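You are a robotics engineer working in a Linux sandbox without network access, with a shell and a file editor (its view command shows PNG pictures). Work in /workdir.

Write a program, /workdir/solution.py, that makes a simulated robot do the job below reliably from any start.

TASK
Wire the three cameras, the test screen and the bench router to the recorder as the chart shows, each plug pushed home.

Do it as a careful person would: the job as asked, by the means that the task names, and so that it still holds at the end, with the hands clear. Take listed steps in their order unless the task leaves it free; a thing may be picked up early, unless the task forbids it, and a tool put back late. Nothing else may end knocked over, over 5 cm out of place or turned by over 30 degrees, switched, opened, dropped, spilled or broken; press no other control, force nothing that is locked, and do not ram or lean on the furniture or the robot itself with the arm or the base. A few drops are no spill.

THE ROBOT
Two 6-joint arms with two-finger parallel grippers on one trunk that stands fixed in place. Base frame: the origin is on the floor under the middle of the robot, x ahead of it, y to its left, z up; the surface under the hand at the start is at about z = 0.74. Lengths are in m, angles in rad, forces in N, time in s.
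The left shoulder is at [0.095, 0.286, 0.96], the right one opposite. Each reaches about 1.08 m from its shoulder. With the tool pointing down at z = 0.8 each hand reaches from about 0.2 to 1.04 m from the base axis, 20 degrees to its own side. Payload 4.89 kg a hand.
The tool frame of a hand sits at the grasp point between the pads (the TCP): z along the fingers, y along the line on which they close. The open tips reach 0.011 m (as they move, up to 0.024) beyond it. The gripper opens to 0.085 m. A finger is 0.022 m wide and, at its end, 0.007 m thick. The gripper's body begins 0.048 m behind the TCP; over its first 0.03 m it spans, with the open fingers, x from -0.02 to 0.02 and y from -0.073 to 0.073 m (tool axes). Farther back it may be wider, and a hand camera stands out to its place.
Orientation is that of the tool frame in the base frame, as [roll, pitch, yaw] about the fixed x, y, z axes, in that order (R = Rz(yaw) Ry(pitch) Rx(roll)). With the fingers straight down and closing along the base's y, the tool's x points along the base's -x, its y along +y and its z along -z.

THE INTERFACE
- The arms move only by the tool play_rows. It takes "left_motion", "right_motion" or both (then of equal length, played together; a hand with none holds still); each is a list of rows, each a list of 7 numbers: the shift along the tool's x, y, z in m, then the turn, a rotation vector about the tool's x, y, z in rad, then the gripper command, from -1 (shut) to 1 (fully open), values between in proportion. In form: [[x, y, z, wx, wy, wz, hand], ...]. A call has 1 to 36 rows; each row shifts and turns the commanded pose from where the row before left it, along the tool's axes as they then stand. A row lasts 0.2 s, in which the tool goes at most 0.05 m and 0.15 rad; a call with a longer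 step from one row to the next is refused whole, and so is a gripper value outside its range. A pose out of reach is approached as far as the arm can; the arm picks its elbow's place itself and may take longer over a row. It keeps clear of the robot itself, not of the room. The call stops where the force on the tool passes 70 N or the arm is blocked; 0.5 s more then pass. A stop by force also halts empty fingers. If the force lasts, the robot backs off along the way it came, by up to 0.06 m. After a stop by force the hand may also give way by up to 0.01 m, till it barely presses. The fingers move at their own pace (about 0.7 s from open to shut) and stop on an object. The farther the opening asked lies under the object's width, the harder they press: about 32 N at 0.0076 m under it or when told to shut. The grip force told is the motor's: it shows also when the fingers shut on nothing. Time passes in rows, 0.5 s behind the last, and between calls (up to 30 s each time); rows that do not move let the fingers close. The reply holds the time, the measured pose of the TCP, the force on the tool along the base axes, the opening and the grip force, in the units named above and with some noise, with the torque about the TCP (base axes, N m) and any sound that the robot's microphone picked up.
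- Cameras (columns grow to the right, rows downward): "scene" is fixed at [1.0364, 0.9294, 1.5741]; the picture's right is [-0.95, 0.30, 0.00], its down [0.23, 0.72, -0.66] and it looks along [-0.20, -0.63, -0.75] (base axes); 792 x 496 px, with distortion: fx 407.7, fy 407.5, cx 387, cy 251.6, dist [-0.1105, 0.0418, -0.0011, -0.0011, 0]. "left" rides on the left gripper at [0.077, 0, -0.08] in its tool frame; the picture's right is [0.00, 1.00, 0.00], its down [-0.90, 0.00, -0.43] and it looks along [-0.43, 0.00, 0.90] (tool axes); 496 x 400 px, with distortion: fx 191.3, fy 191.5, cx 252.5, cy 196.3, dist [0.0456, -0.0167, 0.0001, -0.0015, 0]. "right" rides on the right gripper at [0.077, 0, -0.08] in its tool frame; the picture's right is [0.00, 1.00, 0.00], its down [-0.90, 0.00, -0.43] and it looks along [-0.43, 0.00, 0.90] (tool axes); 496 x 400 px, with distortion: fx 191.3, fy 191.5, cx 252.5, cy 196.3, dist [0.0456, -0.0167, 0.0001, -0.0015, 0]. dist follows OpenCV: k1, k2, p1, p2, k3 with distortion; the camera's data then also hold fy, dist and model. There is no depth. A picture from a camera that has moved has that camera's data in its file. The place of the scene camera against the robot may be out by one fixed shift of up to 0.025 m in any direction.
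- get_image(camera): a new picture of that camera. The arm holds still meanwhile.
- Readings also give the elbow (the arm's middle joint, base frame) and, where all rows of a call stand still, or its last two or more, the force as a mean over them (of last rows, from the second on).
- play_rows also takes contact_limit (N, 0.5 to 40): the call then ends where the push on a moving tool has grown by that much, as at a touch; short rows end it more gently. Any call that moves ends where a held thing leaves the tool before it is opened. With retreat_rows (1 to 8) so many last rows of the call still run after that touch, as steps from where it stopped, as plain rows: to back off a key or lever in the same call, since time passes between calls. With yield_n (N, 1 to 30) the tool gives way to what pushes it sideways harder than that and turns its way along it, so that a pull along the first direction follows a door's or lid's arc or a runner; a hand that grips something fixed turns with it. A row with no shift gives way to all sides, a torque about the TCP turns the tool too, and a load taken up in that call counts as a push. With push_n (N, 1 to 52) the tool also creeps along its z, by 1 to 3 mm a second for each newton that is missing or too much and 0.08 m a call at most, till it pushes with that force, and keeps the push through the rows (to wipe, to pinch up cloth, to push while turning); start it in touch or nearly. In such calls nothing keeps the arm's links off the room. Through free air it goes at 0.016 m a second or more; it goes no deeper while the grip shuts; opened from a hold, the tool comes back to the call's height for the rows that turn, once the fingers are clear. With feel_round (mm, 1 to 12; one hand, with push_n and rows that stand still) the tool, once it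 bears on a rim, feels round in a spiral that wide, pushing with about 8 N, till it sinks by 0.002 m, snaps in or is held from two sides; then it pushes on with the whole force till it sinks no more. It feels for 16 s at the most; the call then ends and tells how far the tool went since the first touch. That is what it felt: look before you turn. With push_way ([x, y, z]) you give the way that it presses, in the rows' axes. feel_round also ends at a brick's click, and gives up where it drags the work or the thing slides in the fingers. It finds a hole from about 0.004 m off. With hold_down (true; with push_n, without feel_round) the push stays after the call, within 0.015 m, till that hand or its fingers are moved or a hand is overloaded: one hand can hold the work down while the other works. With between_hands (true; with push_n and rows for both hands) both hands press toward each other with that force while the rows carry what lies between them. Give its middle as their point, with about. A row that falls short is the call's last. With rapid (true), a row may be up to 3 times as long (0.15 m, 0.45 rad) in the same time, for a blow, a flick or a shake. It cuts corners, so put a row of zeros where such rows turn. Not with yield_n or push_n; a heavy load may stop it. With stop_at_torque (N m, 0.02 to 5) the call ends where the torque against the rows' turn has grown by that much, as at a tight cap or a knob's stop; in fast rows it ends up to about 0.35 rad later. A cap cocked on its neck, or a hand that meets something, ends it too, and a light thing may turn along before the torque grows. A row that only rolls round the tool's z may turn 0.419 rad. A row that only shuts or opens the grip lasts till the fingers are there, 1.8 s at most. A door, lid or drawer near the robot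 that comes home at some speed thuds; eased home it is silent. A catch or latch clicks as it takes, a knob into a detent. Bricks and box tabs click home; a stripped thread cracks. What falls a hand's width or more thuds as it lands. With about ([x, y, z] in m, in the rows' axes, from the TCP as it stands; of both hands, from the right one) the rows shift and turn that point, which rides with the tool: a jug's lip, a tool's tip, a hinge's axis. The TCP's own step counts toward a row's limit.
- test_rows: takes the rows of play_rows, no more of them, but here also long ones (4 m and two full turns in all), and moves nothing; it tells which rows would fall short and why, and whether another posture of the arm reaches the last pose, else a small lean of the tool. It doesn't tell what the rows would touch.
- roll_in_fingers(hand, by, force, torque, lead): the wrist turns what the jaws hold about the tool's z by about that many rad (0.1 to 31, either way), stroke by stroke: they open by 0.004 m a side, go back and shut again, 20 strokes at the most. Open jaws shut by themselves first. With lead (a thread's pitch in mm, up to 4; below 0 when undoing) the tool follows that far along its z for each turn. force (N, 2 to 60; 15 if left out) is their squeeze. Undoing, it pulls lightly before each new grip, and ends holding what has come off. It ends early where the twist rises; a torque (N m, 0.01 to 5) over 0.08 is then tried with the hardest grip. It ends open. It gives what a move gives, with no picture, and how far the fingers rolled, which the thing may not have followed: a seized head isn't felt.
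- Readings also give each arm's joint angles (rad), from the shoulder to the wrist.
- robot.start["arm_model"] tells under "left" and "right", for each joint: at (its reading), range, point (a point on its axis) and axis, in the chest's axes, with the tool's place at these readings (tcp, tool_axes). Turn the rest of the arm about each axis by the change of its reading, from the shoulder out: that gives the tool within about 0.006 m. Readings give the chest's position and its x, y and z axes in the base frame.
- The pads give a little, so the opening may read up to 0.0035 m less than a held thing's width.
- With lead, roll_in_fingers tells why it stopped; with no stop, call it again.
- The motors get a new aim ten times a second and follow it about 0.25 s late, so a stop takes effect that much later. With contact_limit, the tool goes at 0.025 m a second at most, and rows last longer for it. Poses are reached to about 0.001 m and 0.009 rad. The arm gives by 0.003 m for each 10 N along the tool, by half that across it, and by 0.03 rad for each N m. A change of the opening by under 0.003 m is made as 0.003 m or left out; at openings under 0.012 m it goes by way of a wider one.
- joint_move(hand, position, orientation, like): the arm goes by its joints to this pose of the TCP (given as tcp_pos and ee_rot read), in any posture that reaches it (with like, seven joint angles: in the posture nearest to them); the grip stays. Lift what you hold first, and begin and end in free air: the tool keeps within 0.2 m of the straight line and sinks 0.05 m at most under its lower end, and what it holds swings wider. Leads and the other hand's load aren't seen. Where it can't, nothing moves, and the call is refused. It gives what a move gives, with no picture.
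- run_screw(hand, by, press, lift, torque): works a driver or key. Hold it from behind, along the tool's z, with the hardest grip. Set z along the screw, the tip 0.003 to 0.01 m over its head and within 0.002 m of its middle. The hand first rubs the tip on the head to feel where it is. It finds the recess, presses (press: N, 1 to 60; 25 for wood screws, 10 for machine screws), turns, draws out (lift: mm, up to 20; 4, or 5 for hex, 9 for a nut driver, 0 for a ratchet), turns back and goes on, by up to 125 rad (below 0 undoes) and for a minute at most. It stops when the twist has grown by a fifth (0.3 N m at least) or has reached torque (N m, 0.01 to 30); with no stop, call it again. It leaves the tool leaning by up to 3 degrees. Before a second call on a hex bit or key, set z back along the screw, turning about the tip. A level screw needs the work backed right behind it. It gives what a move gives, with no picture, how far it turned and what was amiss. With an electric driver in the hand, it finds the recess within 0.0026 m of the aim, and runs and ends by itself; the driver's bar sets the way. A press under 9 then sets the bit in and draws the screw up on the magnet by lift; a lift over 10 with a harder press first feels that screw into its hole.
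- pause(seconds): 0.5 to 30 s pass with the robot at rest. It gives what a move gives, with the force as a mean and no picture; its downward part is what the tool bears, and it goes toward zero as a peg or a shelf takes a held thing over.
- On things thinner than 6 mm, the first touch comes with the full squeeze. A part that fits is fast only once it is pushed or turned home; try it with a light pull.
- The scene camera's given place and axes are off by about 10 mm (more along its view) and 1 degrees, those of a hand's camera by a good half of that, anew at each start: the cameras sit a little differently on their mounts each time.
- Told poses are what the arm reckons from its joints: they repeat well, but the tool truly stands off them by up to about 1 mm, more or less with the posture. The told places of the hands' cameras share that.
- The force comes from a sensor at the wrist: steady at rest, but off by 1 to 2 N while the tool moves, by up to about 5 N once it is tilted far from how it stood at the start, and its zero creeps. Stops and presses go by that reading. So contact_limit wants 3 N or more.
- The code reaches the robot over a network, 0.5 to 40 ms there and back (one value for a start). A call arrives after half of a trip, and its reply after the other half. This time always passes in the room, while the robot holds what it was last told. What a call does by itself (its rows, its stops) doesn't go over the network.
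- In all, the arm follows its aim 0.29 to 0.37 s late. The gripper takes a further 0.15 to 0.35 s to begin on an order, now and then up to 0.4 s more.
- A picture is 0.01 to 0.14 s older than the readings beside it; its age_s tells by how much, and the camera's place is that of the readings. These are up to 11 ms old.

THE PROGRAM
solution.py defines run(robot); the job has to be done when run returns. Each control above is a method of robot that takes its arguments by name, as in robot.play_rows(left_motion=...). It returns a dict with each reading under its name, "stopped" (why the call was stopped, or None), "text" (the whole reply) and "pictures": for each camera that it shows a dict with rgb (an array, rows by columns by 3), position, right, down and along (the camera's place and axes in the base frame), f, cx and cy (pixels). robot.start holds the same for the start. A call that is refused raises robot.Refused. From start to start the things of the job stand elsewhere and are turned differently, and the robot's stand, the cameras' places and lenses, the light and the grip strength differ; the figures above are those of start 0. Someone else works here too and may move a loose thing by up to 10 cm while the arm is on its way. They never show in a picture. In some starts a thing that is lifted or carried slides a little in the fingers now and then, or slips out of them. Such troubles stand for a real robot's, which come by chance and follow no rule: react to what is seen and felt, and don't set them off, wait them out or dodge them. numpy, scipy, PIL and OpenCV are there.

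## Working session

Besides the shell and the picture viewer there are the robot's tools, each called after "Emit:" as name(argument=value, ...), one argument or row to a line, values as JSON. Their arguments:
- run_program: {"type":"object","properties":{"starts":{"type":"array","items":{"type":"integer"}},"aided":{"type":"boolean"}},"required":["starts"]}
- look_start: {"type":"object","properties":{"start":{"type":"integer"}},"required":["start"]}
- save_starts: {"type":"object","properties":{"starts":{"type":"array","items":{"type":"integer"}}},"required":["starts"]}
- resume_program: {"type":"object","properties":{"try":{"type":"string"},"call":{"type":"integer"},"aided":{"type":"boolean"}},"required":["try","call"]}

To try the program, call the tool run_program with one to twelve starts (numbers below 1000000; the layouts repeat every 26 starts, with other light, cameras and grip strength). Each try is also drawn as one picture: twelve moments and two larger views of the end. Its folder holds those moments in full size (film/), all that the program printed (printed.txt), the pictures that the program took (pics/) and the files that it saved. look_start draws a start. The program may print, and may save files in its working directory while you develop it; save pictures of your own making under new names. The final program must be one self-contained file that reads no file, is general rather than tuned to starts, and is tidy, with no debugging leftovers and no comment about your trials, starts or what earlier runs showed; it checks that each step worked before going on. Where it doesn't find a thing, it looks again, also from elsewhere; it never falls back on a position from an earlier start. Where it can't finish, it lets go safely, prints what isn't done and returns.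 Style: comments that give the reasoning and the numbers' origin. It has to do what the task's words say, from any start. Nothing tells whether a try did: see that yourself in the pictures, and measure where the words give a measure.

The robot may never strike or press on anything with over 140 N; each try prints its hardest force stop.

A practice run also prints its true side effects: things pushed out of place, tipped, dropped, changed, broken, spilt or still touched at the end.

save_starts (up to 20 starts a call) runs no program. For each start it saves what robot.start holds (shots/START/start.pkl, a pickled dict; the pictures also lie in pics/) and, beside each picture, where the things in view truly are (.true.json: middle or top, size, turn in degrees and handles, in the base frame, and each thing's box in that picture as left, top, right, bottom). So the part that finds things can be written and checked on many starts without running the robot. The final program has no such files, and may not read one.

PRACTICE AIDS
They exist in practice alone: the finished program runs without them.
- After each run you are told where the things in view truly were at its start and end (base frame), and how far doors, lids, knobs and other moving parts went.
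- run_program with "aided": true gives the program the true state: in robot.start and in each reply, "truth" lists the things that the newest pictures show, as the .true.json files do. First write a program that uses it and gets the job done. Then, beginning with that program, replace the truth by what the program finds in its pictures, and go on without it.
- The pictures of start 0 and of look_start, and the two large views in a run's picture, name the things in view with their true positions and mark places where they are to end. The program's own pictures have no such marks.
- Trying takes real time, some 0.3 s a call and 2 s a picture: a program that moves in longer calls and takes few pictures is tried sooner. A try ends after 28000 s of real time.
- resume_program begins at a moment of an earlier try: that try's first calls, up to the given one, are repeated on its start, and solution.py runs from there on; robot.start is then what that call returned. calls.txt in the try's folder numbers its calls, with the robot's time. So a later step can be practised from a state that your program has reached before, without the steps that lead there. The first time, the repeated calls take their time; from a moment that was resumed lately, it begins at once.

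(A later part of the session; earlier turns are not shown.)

```bash
cd /workdir; ./lg.sh runs/020* | tail -3; sed -n 1,140p runs/020*/log.txt | cut -c1-200
```

```text
  shove 0.0028 False FAIL {12+15 12+15 9 12 11} | 21 GATE>y-107,-110 touch@939 | 22 y-100,-131>GATE 
  shove -0.0037 True {19+10 11+10 9 11 11} | 23 y-77,-14>y-317,-113 s STOP@1027 STOP@1028 FAIL {17+11 11+11 9 11 11} | 24 y-77,-15>y-317,-113 c STOP@1057 STOP@1058 FAIL {16+6 11+6 9 11 11} | 25 y-77,-15>y-317,-113 c STOP@1087 STOP@1088 FAIL | 26 y-78,-15>y-318,-113 c STOP@1117 STOP@1118 FAIL | 27 y-78,-15>y-318,-113 c STOP@1147 STOP@1148 FAIL | 28 y-78,-15>y-318,-113 c STOP@1177 STOP@1178 FAIL | 29 y-78,-16>y-318,-113 c STOP@1207 STOP@1208 FAIL {25+11 11+11 9 11 11} | 30 y-78,-16>y-318,-113 c STOP@1237 STOP@1238 FAIL {25+2 14+2 8 12 12 MISPAIR} | 31 y-78,-16>y-118,-85 s STOP@1267 STOP@1268 touch@1269 FAIL | 32 y-78,-17>y-318,-113 c STOP@1297 STOP@1298 FAIL {91+1 9 11+1 11 11} {91+4 10+4 9 11 11} {93+3 10 12+3 11 13} | 33 y-78,-17>y-318,-113 c FAIL {93+14 13+14 9+18 11 11 MISPAIR} {92+4 11+4 9+30 11 10} | 34 y-78,-17>y-318,-113 c STOP@1402 STOP@1403 FAIL {37+14 12+14 10 11 11 MISPAIR} {92+1 11+1 8 11 11} {54+11 12+11 10 11 13} | 35 y-78,-17>y-318,-113 c STOP@1458 STOP@1459 FAIL STOP@1463 {84 10 10 11 12} {85+30 12+30 11 11 11} {82 11 10 11 13} | 36 y-78,-19>y-258,-170 s FAIL {86 10 9 11 10} {86 10 10 11 10} {83 11 9 11 14} | 37 y-78,-20>GATE FAIL {86 10 10 12 11} {87 10 10 12 11} {85 12 10 11 13} | 38 y-78,-21>y-318,-113 c STOP@1616 pop@1617 FAIL {91 12 10 10 11} {90 11 10 11 10} {40 11 11 11 13} | 39 y-98,-31>GATE 
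  shove -0.0001 True {84 10 9 11 11} | 40 y-257,-87>STAIRS {84+26 10+26 9 12 10} | 41 y-287,-144>LOBBY {88+19 13+19 9 11 11}
  seen 12 11 9 10 12+23 
  leads ['yel(-419,-92,7 h175 p2)~yel(-24,-150,6 h3 p-0)', 'yel(156,-91,7 h3 p-0)~yel(-240,-85,7 h174 p2)', 'yel(-331,-160,6 h192 p0)~CAM 1', 'bla(464,-39,6 h1 p2)~bla(94,-146,6 h189 p0)', 'blu(505,-1
MOVE 0 yel(-24,-150,6 h3 p-0) -> CAM 2 -0.8 push [ 3. 25.  0.] 0.0
      17 424  p [ -27.1 -130.1  109.8] F [ 0.5 -0.2  0.6] w 20.4 0.0 
      19 428  p [ -60.3 -151.2  155.2] F [ 0.3 -0.4  0.9] w 23.2 0.1 
      20 432 {'contact_limit': 7.0} p [ -61.1 -151.9   82.1] F [ 0.4 -1.1  1.3] w 23.2 0.0 
  there [1.0, 1.0]
  close 0.81 yel(-25,-150,7 h3 p-0) error [-2.2 -1.3  0.3  0.3 -0.2  0.   3.7]
      22 434 {'contact_limit': 4.0} p [ -43.5 -151.1   46.1] F [ 0.5 -0.8  1. ] w 23.2 0.1 
      23 436 {'contact_limit': 4.0} p [ -35.8 -150.4   27.8] F [ 0.4 -1.   1. ] w 23.2 0.0 
      24 438  p [ -35.8 -150.4   27.8] F [ 0.4 -1.   1.2] w 13.2 29.8 
      25 445 {'contact_limit': 7.0} p [ 42.4 -66.1  88.8] F [ 0.4 -0.4 -0.1] w 12.8 29.2 
      26 447 {'contact_limit': 7.0} p [ 41.7 -42.2  63.9] F [ 0.6 -0.5 -0.4] w 12.8 30.5 
      27 448  p [ 42.4 -43.   64.9] F [ 0.6 -0.5 -0.2] w 12.8 28.9 
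  front [ 42.7 -31.3  42.1  90.    6. ]
      29 449  p [ 42.2 -41.   64.9] F [ 0.4 -0.2 -0.1] w 12.8 29.7 
      30 450  p [ 42.5 -38.6  64.9] F [ 0.8 -0.3 -0.1] w 12.8 30.2 
      31 451  p [ 42.  -36.9  64.8] F [ 0.7 -0.1  0. ] w 12.8 29.7 
      32 452  p [ 42.9 -34.8  64.9] F [ 3.  -0.9  0.3] w 12.8 29.1 
      33 452  p [ 43.  -33.8  65.2] F [ 2.1 -3.3  0.6] w 12.8 29.5 
      34 453  p [ 43.  -32.4  65.1] F [ 3.2 -8.   1. ] w 12.8 29.2 
      35 454  p [ 43.1 -31.9  65.2] F [  2.3 -10.8   1.1] w 12.8 29.9 
      36 455  p [ 43.1 -31.2  65.5] F [  2.8 -14.7   1.4] w 12.8 29.6 
      37 456  p [ 43.2 -30.6  65.7] F [  2.1 -20.1   0.7] w 12.8 29.7 
      38 456  p [ 43.2 -30.6  65.7] F [ 0.5 -1.3  0.1] w 12.8 29.5 
      39 467 {'push_n': 14, 'feel_round': 4} p [ 44.1 -28.4  68.2] F [ 1.4 -1.1  0.4] w 12.8 30.6 ['the left tool went since the first touch: [0.0008, -0.002, 0.0025]', 'stopped in row 5 (left hand): 
      40 468  p [ 44.1 -28.4  68.3] F [ 0.4 -6.9  1.3] w 12.8 29.9 
      41 469  p [ 44.1 -28.2  68.5] F [  3.2 -13.4   2.9] w 12.8 29.8 
      42 470  p [ 44.1 -28.1  68.6] F [  0.3 -17.3   2.8] w 12.8 29.6 
      43 470  p [ 44.1 -28.1  68.9] F [  2.8 -26.1   1.7] w 12.8 30.0 
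      44 471  p [ 44.1 -28.1  68.9] F [-0.1 -2.1 -0.2] w 12.8 29.9 
      45 472  p [ 44.1 -28.1  68.9] F [ 0.5 -0.2 -0.1] w 20.8 0.0 
      46 474  p [ 44.4 -54.2  60.6] F [0.8 0.6 0.3] w 20.8 0.0 
      47 475  p [ 44.4 -54.   60.6] F [0.6 0.6 0.4] w 7.6 29.2 
      48 476  p [ 44.5 -54.   60.7] F [ 0.6 -5.9  1.1] w 7.6 29.6 
      49 477  p [ 43.9 -53.2  60.9] F [  2.5 -10.7   1.3] w 7.6 29.2 
      50 478  p [ 43.9 -52.3  61.1] F [  2.  -15.4   1.9] w 7.6 29.8 
      51 479  p [ 43.8 -52.3  61.2] F [ 1.2 -1.2  0. ] w 7.6 29.7 
  shove 0.0069 False
      52 480  p [ 43.8 -52.3  61.2] F [0.8 0.3 0.1] w 15.2 0.0 
  FAILED
      53 482 {'contact_limit': 7.0} p [ 42.9 -61.5 109.9] F [0.6 0.4 0. ] w 15.2 0.0 
      54 485 {'contact_limit': 7.0} p [ 43.9 -62.  155.2] F [ 0.8 -0.1 -0.1] w 15.2 0.1 
  seen 11 10 9 10 13+23  OFF CAM 2[-2.  5. -1. -1.]
  leads ['yel(-240,-85,7 h174 p2)~yel(156,-91,6 h6 p0)', 'CAM 2~yel(-288,-116,7 h175 p3)', 'yel(-331,-160,6 h192 p0)~CAM 1', 'bla(94,-146,6 h188 p0)~bla(464,-39,7 h0 p3)', 'NET~blu(505,-150,6 h5 p-0)'
MOVE 1 CAM 2 -> CAM 2 0.0 push [90. 25.  0.] 0.15
      71 515  p [ 43.1 -60.7 110.2] F [ 0.1 -0.3  0.5] w 15.2 0.2 
      73 517  p [ 41.7 -51.2 155.1] F [ 0.5 -0.4  0. ] w 23.2 0.0 
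      74 519 {'contact_limit': 7.0} p [ 41.4 -50.9 114.7] F [ 0.4 -0.3  0.4] w 23.2 0.2 
  there [1.0, 1.0]
      76 522 {'contact_limit': 4.0} p [ 42.6 -33.8  77.7] F [ 0.6 -0.8  0.2] w 23.2 0.1 
      77 523 {'contact_limit': 4.0} p [ 41.5 -26.1  60.5] F [ 0.6 -0.5  0.6] w 23.2 0.1 
      78 524  p [ 43.  -25.8  60.3] F [ 3.5 -0.7  0.2] w 13.2 29.8 
      79 526  p [ 41.4 -26.   60.5] F [ 0.4 -0.1  0.5] w 20.8 0.1 
      80 527  p [ 41.6 -59.3  56.9] F [0.5 0.1 0.3] w 20.8 0.0 
      81 529  p [ 41.5 -59.2  56.8] F [0.1 0.4 0.6] w 6.8 29.2 
      82 530  p [ 41.5 -59.2  57. ] F [ 0.3 -6.4  1.4] w 6.8 29.5 
      83 531  p [ 41.4 -59.1  57.1] F [  1.1 -10.7   1.5] w 6.8 29.1 
      84 531  p [ 41.4 -58.8  57.1] F [  0.7 -16.3   1.3] w 6.8 29.6 
      85 532  p [ 42.2 -58.9  56.7] F [0.1 1.3 0.1] w 6.8 29.7 
  shove 0.0087 False
      86 534  p [ 41.4 -59.4  57.1] F [ 1.1 -0.3  0.3] w 14.8 0.1 
  FAILED
      87 536 {'contact_limit': 7.0} p [ 42.1 -80.3 102.3] F [ 0.5 -0.2 -0.1] w 14.8 0.0 
      88 539 {'contact_limit': 7.0} p [ 41.5 -79.8 155. ] F [ 1.1 -0.1  0. ] w 14.8 0.1 
  seen 10 10 10 10 12+26  OFF CAM 2[-1.  5. -0.  2.]
  leads ['yel(-239,-85,7 h174 p1)~yel(156,-91,7 h4 p-1)', 'CAM 2~yel(-288,-116,7 h176 p2)', 'CAM 1~yel(-331,-160,6 h192 p0)', 'bla(94,-146,6 h188 p0)~bla(464,-39,7 h0 p3)', 'blu(505,-150,6 h6 p-0)~NET
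MOVE 2 CAM 2 -> yel(12,-110,6 h144 p0) 0.0 push [90. 25.  0.] 0.15
      105 568  p [ 42.2 -59.8 109.5] F [ 0.4 -0.2  0.4] w 14.8 0.1 
      107 570  p [ 41.4 -51.4 155. ] F [ 0.4 -0.6  0. ] w 22.8 0.0 
      108 573 {'contact_limit': 7.0} p [ 42.  -50.5 114.5] F [ 0.6 -0.4  0.6] w 22.8 0.1 
  there [1.0, 1.0]
      110 575 {'contact_limit': 4.0} p [ 42.4 -34.8  79.2] F [ 0.5 -0.6  0.5] w 22.8 0.2 
      111 577 {'contact_limit': 4.0} p [ 42.4 -24.8  59.8] F [ 0.5 -0.5  0.6] w 22.8 0.1 
      112 578  p [ 42.6 -25.1  59.7] F [ 2.5 -0.4  0.2] w 13.2 29.6 
      113 582  p [ 41.8 -55.1  60. ] F [ 0.8 -0.1  0.1] w 13.2 30.1 
      114 586 {'contact_limit': 7.0} p [  20.8 -116.4   88.1] F [ 0.7  0.1 -0.2] w 13.2 29.6 
      115 589 {'contact_limit': 4.0} p [  20.4 -115.7   27.4] F [0.7 0.1 0.4] w 13.2 29.9 
      116 590  p [  20.4 -115.7   27.4] F [0.8 0.3 0.3] w 21.2 0.5 
      117 593 {'contact_limit': 7.0} p [  37.6 -129.2   72.3] F [ 0.3  0.1 -0.3] w 20.8 0.0 
      118 597 {'contact_limit': 7.0} p [  37.4 -128.3  155. ] F [ 0.6  0.3 -0.6] w 20.8 0.0 
  seen 14 11 10 10 12+25 
  leads ['yel(-241,-85,6 h173 p0)~yel(156,-91,7 h3 p-1)', 'CAM 1~yel(-332,-160,7 h191 p2)', 'yel(42,-111,8 h95 p3)~yel(-246,-131,6 h150 p0)', 'bla(94,-146,6 h188 p0)~bla(464,-39,7 h0 p3)', 'NET~blu(50
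MOVE 3 yel(42,-111,8 h95 p3) -> CAM 2 -0.48 push [95. 25.  0.] 0.0
      135 627  p [ 42.1 -94.3 109.7] F [ 0.6 -0.8  0.7] w 20.8 0.0 
      137 629  p [  44.7 -147.1  155.2] F [ 0.7 -0.6  0.1] w 24.0 0.0 
      138 633 {'contact_limit': 7.0} p [  45.5 -147.3   82.1] F [ 0.4 -0.4  0.4] w 24.0 0.0 
  there [1.0, 1.0]
  close 0.91 yel(41,-110,6 h95 p0) error [-2.  -0.3 -0.4 -1.1  0.   0.  -3.2]
      140 635 {'contact_limit': 4.0} p [  42.5 -128.7   46.1] F [ 0.8 -0.6  0. ] w 24.0 0.1 
      141 637 {'contact_limit': 4.0} p [  42.4 -121.6   27.3] F [ 0.8 -0.6  0.6] w 24.0 0.1 
      142 638  p [  42.5 -121.6   27.4] F [ 0.9 -0.4  0.8] w 12.8 29.6 
      143 643 {'contact_limit': 7.0} p [ 42.6 -66.2  88.8] F [ 0.5 -0.8 -0.1] w 12.8 30.1 
      144 646 {'contact_limit': 7.0} p [ 41.7 -48.   56.6] F [ 0.4 -1.3  0.2] w 12.8 30.2 
      145 647  p [ 41.6 -47.7  55.7] F [ 0.5 -0.8  0.1] w 12.8 30.1 
  front [ 42.  -33.4  36.3  90.   -7. ]
      147 648  p [ 42.4 -45.5  55.5] F [ 0.9 -0.6 -0.4] w 12.8 29.3 
      148 649  p [ 42.6 -42.9  55.5] F [ 0.5 -1.3 -0.1] w 12.8 30.0 
      149 650  p [ 42.4 -41.6  55.5] F [ 0.6 -1.6 -0.4] w 12.8 30.2 
      150 650  p [ 42.6 -39.   55.5] F [ 0.8 -0.7  0.2] w 12.8 29.8 
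      151 651  p [ 42.9 -37.7  55.9] F [ 2.5 -2.1  1.4] w 12.8 29.7 
      152 652  p [ 43.1 -36.4  56.5] F [ 3.5 -5.9  1.4] w 12.8 30.1 
      153 653  p [ 43.2 -35.7  56.1] F [ 3.2 -7.8  1.1] w 12.8 29.5 
      154 653  p [ 43.4 -35.4  56.2] F [  2.6 -11.2   1.7] w 12.8 29.7 
      155 654  p [ 43.2 -35.   56.6] F [  2.4 -17.    1.4] w 12.8 29.9 
      156 655  p [ 43.1 -34.4  56.7] F [  3.3 -21.    1.6] w 13.2 29.5 
      157 656  p [ 43.3 -34.4  56.8] F [ 1.2 -1.2 -0.6] w 13.2 30.1 
      158 657  p [ 43.2 -34.5  56.8] F [ 0.8 -1.1 -0.4] w 20.8 0.1 
      159 659  p [ 43.3 -59.6  54.4] F [ 0.7 -0.6  0.2] w 20.8 0.1 
      160 660  p [ 43.3 -59.7  54.5] F [ 0.7 -1.   0.8] w 3.2 26.1 
      161 661  p [ 43.4 -59.3  54.5] F [ 0.1 -6.2  0.6] w 3.2 25.7 
      162 662  p [ 43.3 -58.9  54.4] F [  1.1 -10.3   1. ] w 3.6 25.4 
      163 662  p [ 43.1 -58.2  54.1] F [  0.7 -13.4   0.1] w 3.6 26.0 
      164 663  p [ 42.7 -57.3  53.5] F [  1.2 -18.5  -0.3] w 3.6 26.1 
      165 664  p [ 42.8 -56.9  53.6] F [ -0.6 -23.2  -0.2] w 3.6 25.9 
      166 665  p [ 42.6 -56.7  53.4] F [  1.9 -29.5  -0.3] w 3.6 25.8 
      167 666  p [ 42.6 -56.6  53.3] F [  1.3 -32.2  -0.2] w 3.6 25.8 
      168 666  p [ 42.6 -56.3  53. ] F [  1.  -37.6  -0.2] w 3.2 26.5 
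      169 667  p [ 42.4 -56.   52.9] F [  2.9 -44.9  -0.2] w 2.8 26.4 
      170 668  p [ 42.3 -55.9  52.8] F [  2.  -48.5   1. ] w 2.8 25.8 
      171 669  p [ 42.2 -55.2  53.6] F [  1.3 -54.    0.8] w 2.8 26.2 
      172 670  p [ 42.4 -56.   54.2] F [ 1.1 -6.8  1.6] w 3.2 26.3 
  shove 0.0035 False
      173 672  p [ 42.4 -56.6  54.5] F [ 0.4 -0.6  0.3] w 12.8 0.1 
  FAILED
      174 674 {'contact_limit': 7.0} p [ 42.1 -78.7  97. ] F [ 0.9 -0.5 -0.4] w 12.8 0.1 
      175 677 {'contact_limit': 7.0} p [ 42.4 -80.4 155. ] F [ 0.6 -0.7 -0.4] w 12.8 0.0 
  seen 12 9 9 10 12+23  OFF CAM 2[-1.  4.  2.  1.]
  leads ['yel(-240,-85,7 h174 p3)~yel(156,-91,7 h3 p-1)', 'CAM 2~yel(-249,-134,7 h149 p1)', 'yel(-331,-160,7 h189 p4)~CAM 1', 'bla(464,-39,6 h1 p3)~bla(94,-146,6 h188 p-0)', 'NET~blu(505,-150,6 h6 p0)
MOVE 4 CAM 2 -> CAM 2 0.0 push [90. 25.  0.] 0.15
      192 707  p [ 41.8 -60.5 109.4] F [ 0.4 -0.6  0.3] w 12.8 0.0 
      194 708  p [ 42.4 -49.9 155.2] F [ 0.  -0.7  0.4] w 22.8 0.1 
      195 711 {'contact_limit': 7.0} p [ 42.2 -51.4 114.2] F [ 0.7 -0.4  0.4] w 22.8 0.1 
  there [1.0, 1.0]
      197 714 {'contact_limit': 4.0} p [ 41.6 -34.7  78.2] F [ 0.8 -0.8  0.5] w 22.8 0.0 
      198 715 {'contact_limit': 4.0} p [ 42.1 -25.8  60.6] F [ 0.7 -0.7  0.4] w 22.8 0.1 
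      199 716  p [ 42.6 -26.   60.7] F [ 3.1 -1.1  1. ] w 13.2 29.6 
      200 718  p [ 42.4 -25.8  60.9] F [ 1.1 -0.8  0.4] w 20.8 0.2 
      201 720  p [ 41.7 -58.6  57.4] F [ 0.7 -0.4  0.1] w 20.8 0.1 
      202 721  p [ 41.7 -58.6  57.6] F [ 1.  -0.7  0.5] w 2.8 25.5 
```

```bash
cd /workdir; awk '/^MOVE 9 /,/^MOVE 14 /' runs/020*/log.txt | grep -v leads | cut -c1-170 | head -150
```

```text
MOVE 9 yel(-331,-160,6 h192 p0) -> GATE -1.91 push [192.  25.   0.] 0.0
      406 1038  p [-289.6 -161.7  109.5] F [ 0.8 -0.5  0.1] w 12.8 0.1 
      408 1042  p [-295.4 -153.   155.8] F [ 0.6 -0.4 -0.2] w 22.8 0.1 
      409 1046 {'contact_limit': 7.0} p [-295.1 -152.7   81.6] F [ 0.5 -0.4  0.4] w 22.8 0.1 
  there [1.0, 1.0]
  close 0.93 yel(-330,-160,7 h188 p1) error [-0.6 -1.5  0.8 -1.5  1.4  0.  -3.3]
      411 1048 {'contact_limit': 4.0} p [-310.2 -157.    46.5] F [ 0.4 -0.1  0.1] w 22.8 0.1 
      412 1050 {'contact_limit': 4.0} p [-319.  -158.5   27.6] F [ 0.4 -0.3  0.5] w 22.8 0.1 
      413 1051  p [-319.  -158.5   27.7] F [ 0.8 -0.2  0.3] w 13.2 29.8 
      414 1064 {'contact_limit': 7.0} p [-77.6 -66.9  87.8] F [ 0.3 -0.8 -0.2] w 13.2 29.2 
      415 1066 {'contact_limit': 7.0} p [-76.1 -41.8  64.5] F [ 0.6 -1.1  0.1] w 12.8 29.6 
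      416 1067  p [-78.1 -41.9  65.6] F [ 0.6 -1.2 -0.1] w 12.8 29.7 
  front [-77.5 -34.1  43.8  90.    7. ]
      418 1068  p [-77.6 -40.1  65.8] F [ 0.5 -1.6  0. ] w 12.8 30.3 
      419 1069  p [-77.8 -38.4  65.8] F [ 0.8 -1.4  0.1] w 12.8 29.5 
      420 1070  p [-77.2 -36.1  65.6] F [ 0.1 -1.4 -0.2] w 12.8 29.8 
      421 1070  p [-77.8 -34.8  65.8] F [ 0.  -1.4 -0.1] w 12.8 29.5 
      422 1071  p [-78.1 -31.4  65.8] F [ 0.6 -1.5 -0.2] w 12.8 30.0 
      423 1072  p [-77.3 -31.1  65.3] F [ 2.8 -4.9  0.4] w 12.8 29.7 
      424 1073  p [-76.1 -29.6  64.9] F [ 3.7 -6.6 -1. ] w 12.8 29.5 
      425 1074  p [-75.9 -28.9  65.3] F [ 4.4 -9.8 -0.6] w 12.8 30.4 
      426 1074  p [-76.  -28.7  65.4] F [  3.3 -14.2   1.4] w 12.8 29.9 
      427 1075  p [-75.9 -28.2  65.4] F [  3.1 -18.4   0.9] w 12.8 29.7 
      428 1076  p [-76.  -27.8  65.6] F [  3.  -23.9   1.4] w 12.8 29.7 
      429 1077  p [-76.  -27.8  65.6] F [-0.3 -1.7 -1.9] w 12.8 30.1 
      430 1078  p [-76.7 -28.   66.2] F [ 0.4 -0.6  0.3] w 20.8 0.0 
      431 1080  p [-76.3 -56.   59.8] F [ 0.5 -0.9 -0.1] w 20.8 0.0 
      432 1081  p [-76.2 -55.9  59.8] F [ 0.5 -0.6 -0.2] w 7.2 29.3 
      433 1082  p [-76.3 -55.8  59.9] F [ 1.7 -5.2  0.4] w 7.2 29.6 
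      434 1082  p [-76.8 -55.8  59.9] F [  1.3 -10.7   0.7] w 7.2 29.3 
      435 1083  p [-77.3 -55.3  59.8] F [  1.  -15.6   0.9] w 7.2 29.7 
      436 1084  p [-77.5 -54.8  59.4] F [  1.3 -20.5   1.6] w 7.2 29.5 
      437 1085  p [-77.5 -54.8  59.3] F [-0.1 -2.1  0.3] w 7.2 29.7 
  shove 0.0074 False
      438 1086  p [-77.3 -54.8  59.3] F [ 0.6 -0.6  0. ] w 14.8 0.0 
  FAILED
      439 1089 {'contact_limit': 7.0} p [-77.3 -68.9 107.5] F [ 0.3 -1.  -0.1] w 14.8 0.2 
      440 1091 {'contact_limit': 7.0} p [-77.9 -68.4 155.4] F [ 0.5 -0.9 -0.3] w 14.8 0.1 
  seen 14 11 10 10 12+25  OFF GATE[-1.  5. -2.  2.] OFF CAM 2[-1.  5. -1.  1.]
MOVE 10 GATE -> GATE 0.0 push [90. 25.  0.] 0.15
      457 1120  p [-76.6 -59.8 109.3] F [ 0.4 -0.8  0.6] w 14.8 0.1 
      459 1121  p [-77.1 -50.5 156.2] F [ 0.5 -0.6  0.3] w 22.8 0.0 
      460 1124 {'contact_limit': 7.0} p [-77.6 -51.7 113.7] F [ 0.1 -1.1  0.2] w 22.8 0.0 
  there [1.0, 1.0]
      462 1126 {'contact_limit': 4.0} p [-76.6 -34.1  78.8] F [ 0.6 -1.3  0.1] w 22.8 0.0 
      463 1128 {'contact_limit': 4.0} p [-76.6 -25.6  59.5] F [ 0.2 -1.3  0.4] w 22.8 0.0 
      464 1129  p [-76.3 -25.6  59.6] F [ 2.1 -1.3  0.3] w 13.2 30.3 
      465 1130  p [-76.8 -26.6  59.7] F [ 0.3 -1.1 -0.1] w 20.8 0.2 
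      466 1132  p [-76.9 -58.2  56.9] F [ 0.6 -1.2 -0.2] w 20.8 0.0 
      467 1134  p [-77.  -58.2  56.8] F [ 0.1 -1.  -0.5] w 7.2 29.8 
      468 1134  p [-77.1 -58.2  56.9] F [ 1.3 -5.   0.2] w 7.2 29.7 
      469 1135  p [-77.2 -58.   57.1] F [  2.  -12.    0.7] w 7.2 29.8 
      470 1136  p [-77.6 -58.   57.3] F [  1.6 -17.7   0.1] w 7.2 29.5 
      471 1137  p [-77.7 -58.   57.5] F [ 0.5 -2.5 -0.2] w 7.2 29.5 
  shove 0.0078 False
      472 1138  p [-77.8 -58.   57.6] F [ 0.6 -1.3 -0.3] w 14.8 0.0 
  FAILED
      473 1140 {'contact_limit': 7.0} p [-78.  -78.2 103. ] F [ 0.4 -1.  -0.6] w 14.8 0.1 
      474 1143 {'contact_limit': 7.0} p [-78.3 -78.6 155.1] F [ 0.3 -1.3 -0.4] w 14.8 0.1 
  seen 13 11 11 10 12  OFF GATE[-1.  5. -2.  2.] OFF CAM 2[-1.  5. -1.  1.]
MOVE 11 GATE -> yel(-107,-110,6 h144 p0) 0.0 push [90. 25.  0.] 0.15
      491 1172  p [-76.7 -59.8 110.2] F [ 0.1 -0.9  0.5] w 14.8 0.0 
      493 1173  p [-77.6 -50.9 154.7] F [ 1.  -1.7  0. ] w 22.8 0.0 
      494 1176 {'contact_limit': 7.0} p [-77.  -51.5 114.4] F [ 0.5 -1.2  0.2] w 22.8 0.1 
  there [1.0, 1.0]
      496 1178 {'contact_limit': 4.0} p [-76.4 -34.4  78.4] F [ 0.8 -1.3  0.2] w 22.8 0.1 
      497 1180 {'contact_limit': 4.0} p [-77.5 -24.9  60.2] F [ 0.6 -1.3  0.1] w 22.8 0.1 
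      498 1182  p [-76.4 -25.5  60.1] F [ 2.1 -1.1  0.2] w 13.2 29.8 
      499 1185  p [-77.7 -55.7  60.5] F [ 0.6 -1.1 -0.1] w 13.2 29.8 
      500 1190 {'contact_limit': 7.0} p [ -97.9 -116.5   88. ] F [ 0.8 -0.7 -0.4] w 13.2 29.9 
      501 1193 {'contact_limit': 4.0} p [ -98.3 -116.7   27.6] F [ 0.6 -0.7 -0.3] w 13.2 29.7 
      502 1194  p [ -98.4 -116.7   27.7] F [ 0.1 -0.4 -0.3] w 21.2 0.1 
      503 1196 {'contact_limit': 7.0} p [ -81.8 -129.5   73. ] F [ 0.8 -0.6 -0.7] w 21.2 0.0 
      504 1200 {'contact_limit': 7.0} p [ -81.6 -129.2  155.3] F [ 0.6 -0.6 -0.7] w 20.8 0.1 
  seen 11+6 10 9+6 10 12+25  OFF CAM 2[-1.  5. -1.  1.]
MOVE 12 yel(-99,-138,7 h115 p3) -> yel(-339,-113,6 h180 p0) -0.49 shift [115.  32.   9.] 0.61
      521 1228  p [ -96.9 -120.3  109.9] F [ 0.4 -0.9  0.5] w 20.8 0.0 
      523 1231  p [ -70.  -174.1  155.5] F [ 0.1 -0.6 -0.3] w 24.0 0.0 
      524 1235 {'contact_limit': 7.0} p [ -69.  -174.    80.3] F [ 0.8 -1.1 -0.1] w 24.0 0.0 
  there [1.0, 1.0]
  close 0.83 yel(-99,-138,6 h113 p0) error [-1.5 -0.6 -0.9  1.4  0.   3.  -0.8]
      526 1237 {'contact_limit': 4.0} p [ -84.1 -156.2   47. ] F [ 1.  -0.7 -0.1] w 24.0 0.1 
      527 1239 {'contact_limit': 4.0} p [ -90.6 -148.4   30.8] F [ 1.1 -1.1 -0.1] w 24.0 0.0 
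      528 1240  p [ -90.5 -148.4   31.2] F [ 1.2 -0.8  0.6] w 13.6 30.1 
      529 1252 {'contact_limit': 7.0} p [-325.5 -110.    88.2] F [ 0.9 -0.2 -0.7] w 13.2 30.1 
      530 1255 {'contact_limit': 4.0} p [-326.  -109.7   31.7] F [ 0.7 -0.3 -0.2] w 13.2 30.1 
      531 1256  p [-325.9 -109.8   31.8] F [ 0.6 -0.6 -0.2] w 21.2 0.1 
      532 1259 {'contact_limit': 7.0} p [-299.4 -102.4   73.2] F [ 0.2 -0.4 -0.4] w 21.2 0.0 
      533 1263 {'contact_limit': 7.0} p [-299.4 -103.3  155.5] F [ 0.7 -0.6 -0.6] w 21.2 0.0 
  seen 11 10 9 9 12+25  OFF CAM 2[-1.  5. -1.  1.]
MOVE 13 yel(-327,-112,7 h178 p3) -> GATE -0.51 push [178.  25.   0.] 0.0
      550 1291  p [-270.7 -128.1  109.7] F [ 0.1 -0.8 -0.1] w 21.2 0.1 
      552 1295  p [-290.  -112.7  155.1] F [ 0.4 -0.4 -0.2] w 24.0 0.1 
      553 1299 {'contact_limit': 7.0} p [-290.8 -113.9   82.3] F [ 0.4 -0.1 -0.1] w 24.0 0.0 
  there [1.0, 1.0]
  close 0.9 yel(-326,-112,6 h177 p-0) error [-0.6 -0.9  0.1 -0.7 -0.   0.  -2. ]
      555 1301 {'contact_limit': 4.0} p [-306.9 -112.7   45.4] F [ 0.8 -0.5  0.1] w 24.0 0.0 
      556 1303 {'contact_limit': 4.0} p [-315.3 -113.2   28.2] F [ 0.3 -0.6  0. ] w 24.0 0.2 
      557 1304  p [-315.3 -113.3   28.2] F [ 0.4 -0.7  0.1] w 12.8 29.8 
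      558 1316 {'contact_limit': 7.0} p [-77.7 -65.6  88.8] F [ 0.  -1.3  0. ] w 13.2 29.5 
      559 1319 {'contact_limit': 7.0} p [-76.7 -48.1  54.8] F [ 0.2 -1.2 -0.3] w 12.8 29.5 
      560 1320  p [-76.7 -48.2  56. ] F [ 0.6 -1.3  0.1] w 12.8 29.6 
  front [-76.1 -34.1  36.3  90.  -10. ]
      562 1321  p [-77.6 -46.2  55.7] F [ 0.3 -1.7 -0.4] w 12.8 29.2 
      563 1321  p [-77.7 -44.8  55.8] F [ 0.5 -1.6 -0.2] w 12.8 30.2 
      564 1322  p [-77.2 -42.3  55.9] F [ 0.4 -1.6 -0.4] w 12.8 29.2 
      565 1323  p [-77.5 -40.9  55.8] F [ 0.6 -1.7 -0.2] w 12.8 30.1 
      566 1324  p [-77.1 -38.4  55.8] F [ 0.4 -1.6 -0.1] w 12.8 29.7 
      567 1324  p [-76.3 -36.9  55.4] F [ 5.8 -5.2  0.6] w 12.8 29.3 
      568 1325  p [-75.9 -36.   55.4] F [ 4.8 -6.1  0.6] w 12.8 30.2 
      569 1326  p [-76.1 -35.2  55.5] F [ 3.7 -9.9  0.7] w 12.8 29.4 
      570 1327  p [-76.1 -34.9  55.7] F [  4.3 -15.6   1.8] w 12.8 30.2 
      571 1328  p [-76.  -34.8  55.9] F [  2.5 -19.5   1.2] w 12.8 30.0 
      572 1328  p [-76.  -34.8  55.9] F [ 0.8 -2.1  0. ] w 12.8 29.6 
      573 1330  p [-75.9 -34.8  56. ] F [ 0.6 -1.6  0.2] w 20.8 0.1 
      574 1332  p [-75.9 -61.2  54.1] F [ 0.4 -0.9 -0.3] w 20.8 0.0 
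      575 1334  p [-75.9 -61.2  54.1] F [ 0.5 -0.8  0. ] w 3.2 29.8 
      576 1334  p [-76.5 -60.   53.7] F [ 0.6 -4.6 -0.1] w 3.2 30.2 
      577 1335  p [-76.6 -59.4  53.3] F [ 0.9 -9.5  0. ] w 3.2 26.1 
      578 1336  p [-76.2 -59.3  53.5] F [  0.4 -12.2  -0.2] w 3.2 26.3 
      579 1337  p [-76.5 -58.5  54. ] F [  1.8 -16.4   0.7] w 3.2 26.8 
      580 1337  p [-76.9 -58.1  53.6] F [  2.3 -19.9   0.9] w 3.2 26.1 
      581 1338  p [-77.2 -57.5  53.6] F [  2.2 -24.3   0.2] w 3.2 26.6 
      582 1339  p [-77.3 -57.   53.8] F [  2.  -27.4   0.2] w 3.2 26.5 
      583 1340  p [-76.7 -56.   54.1] F [  0.6 -29.6   0. ] w 3.2 26.1 
      584 1341  p [-75.4 -49.6  53.4] F [  0.1 -17.1   0.2] w 3.2 30.0 
      585 1341  p [-75.4 -45.2  53.3] F [  0.8 -13.5   0.1] w 2.8 29.1 
      586 1342  p [-74.9 -47.1  52.5] F [ 1.3 -7.6 -0.2] w 2.8 30.7 
  shove -0.0074 False
      587 1344  p [-75.1 -47.1  53. ] F [ 0.6 -1.8  0. ] w 12.8 0.1 
  FAILED
      588 1346 {'contact_limit': 7.0} p [-75.8 -72.7  95.5] F [ 0.1 -0.9  0. ] w 12.8 0.0 
      589 1349 {'contact_limit': 7.0} p [-75.4 -74.  154.9] F [ 0.5 -1.1 -0.1] w 12.8 0.0 
  seen 12 11 10 9 12+26  OFF CAM 2[-1.  5. -1.  1.]
MOVE 14 bla(94,-146,6 h188 p0) -> SCREEN 0.14 push [188.  25.   0.] 0.0
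```

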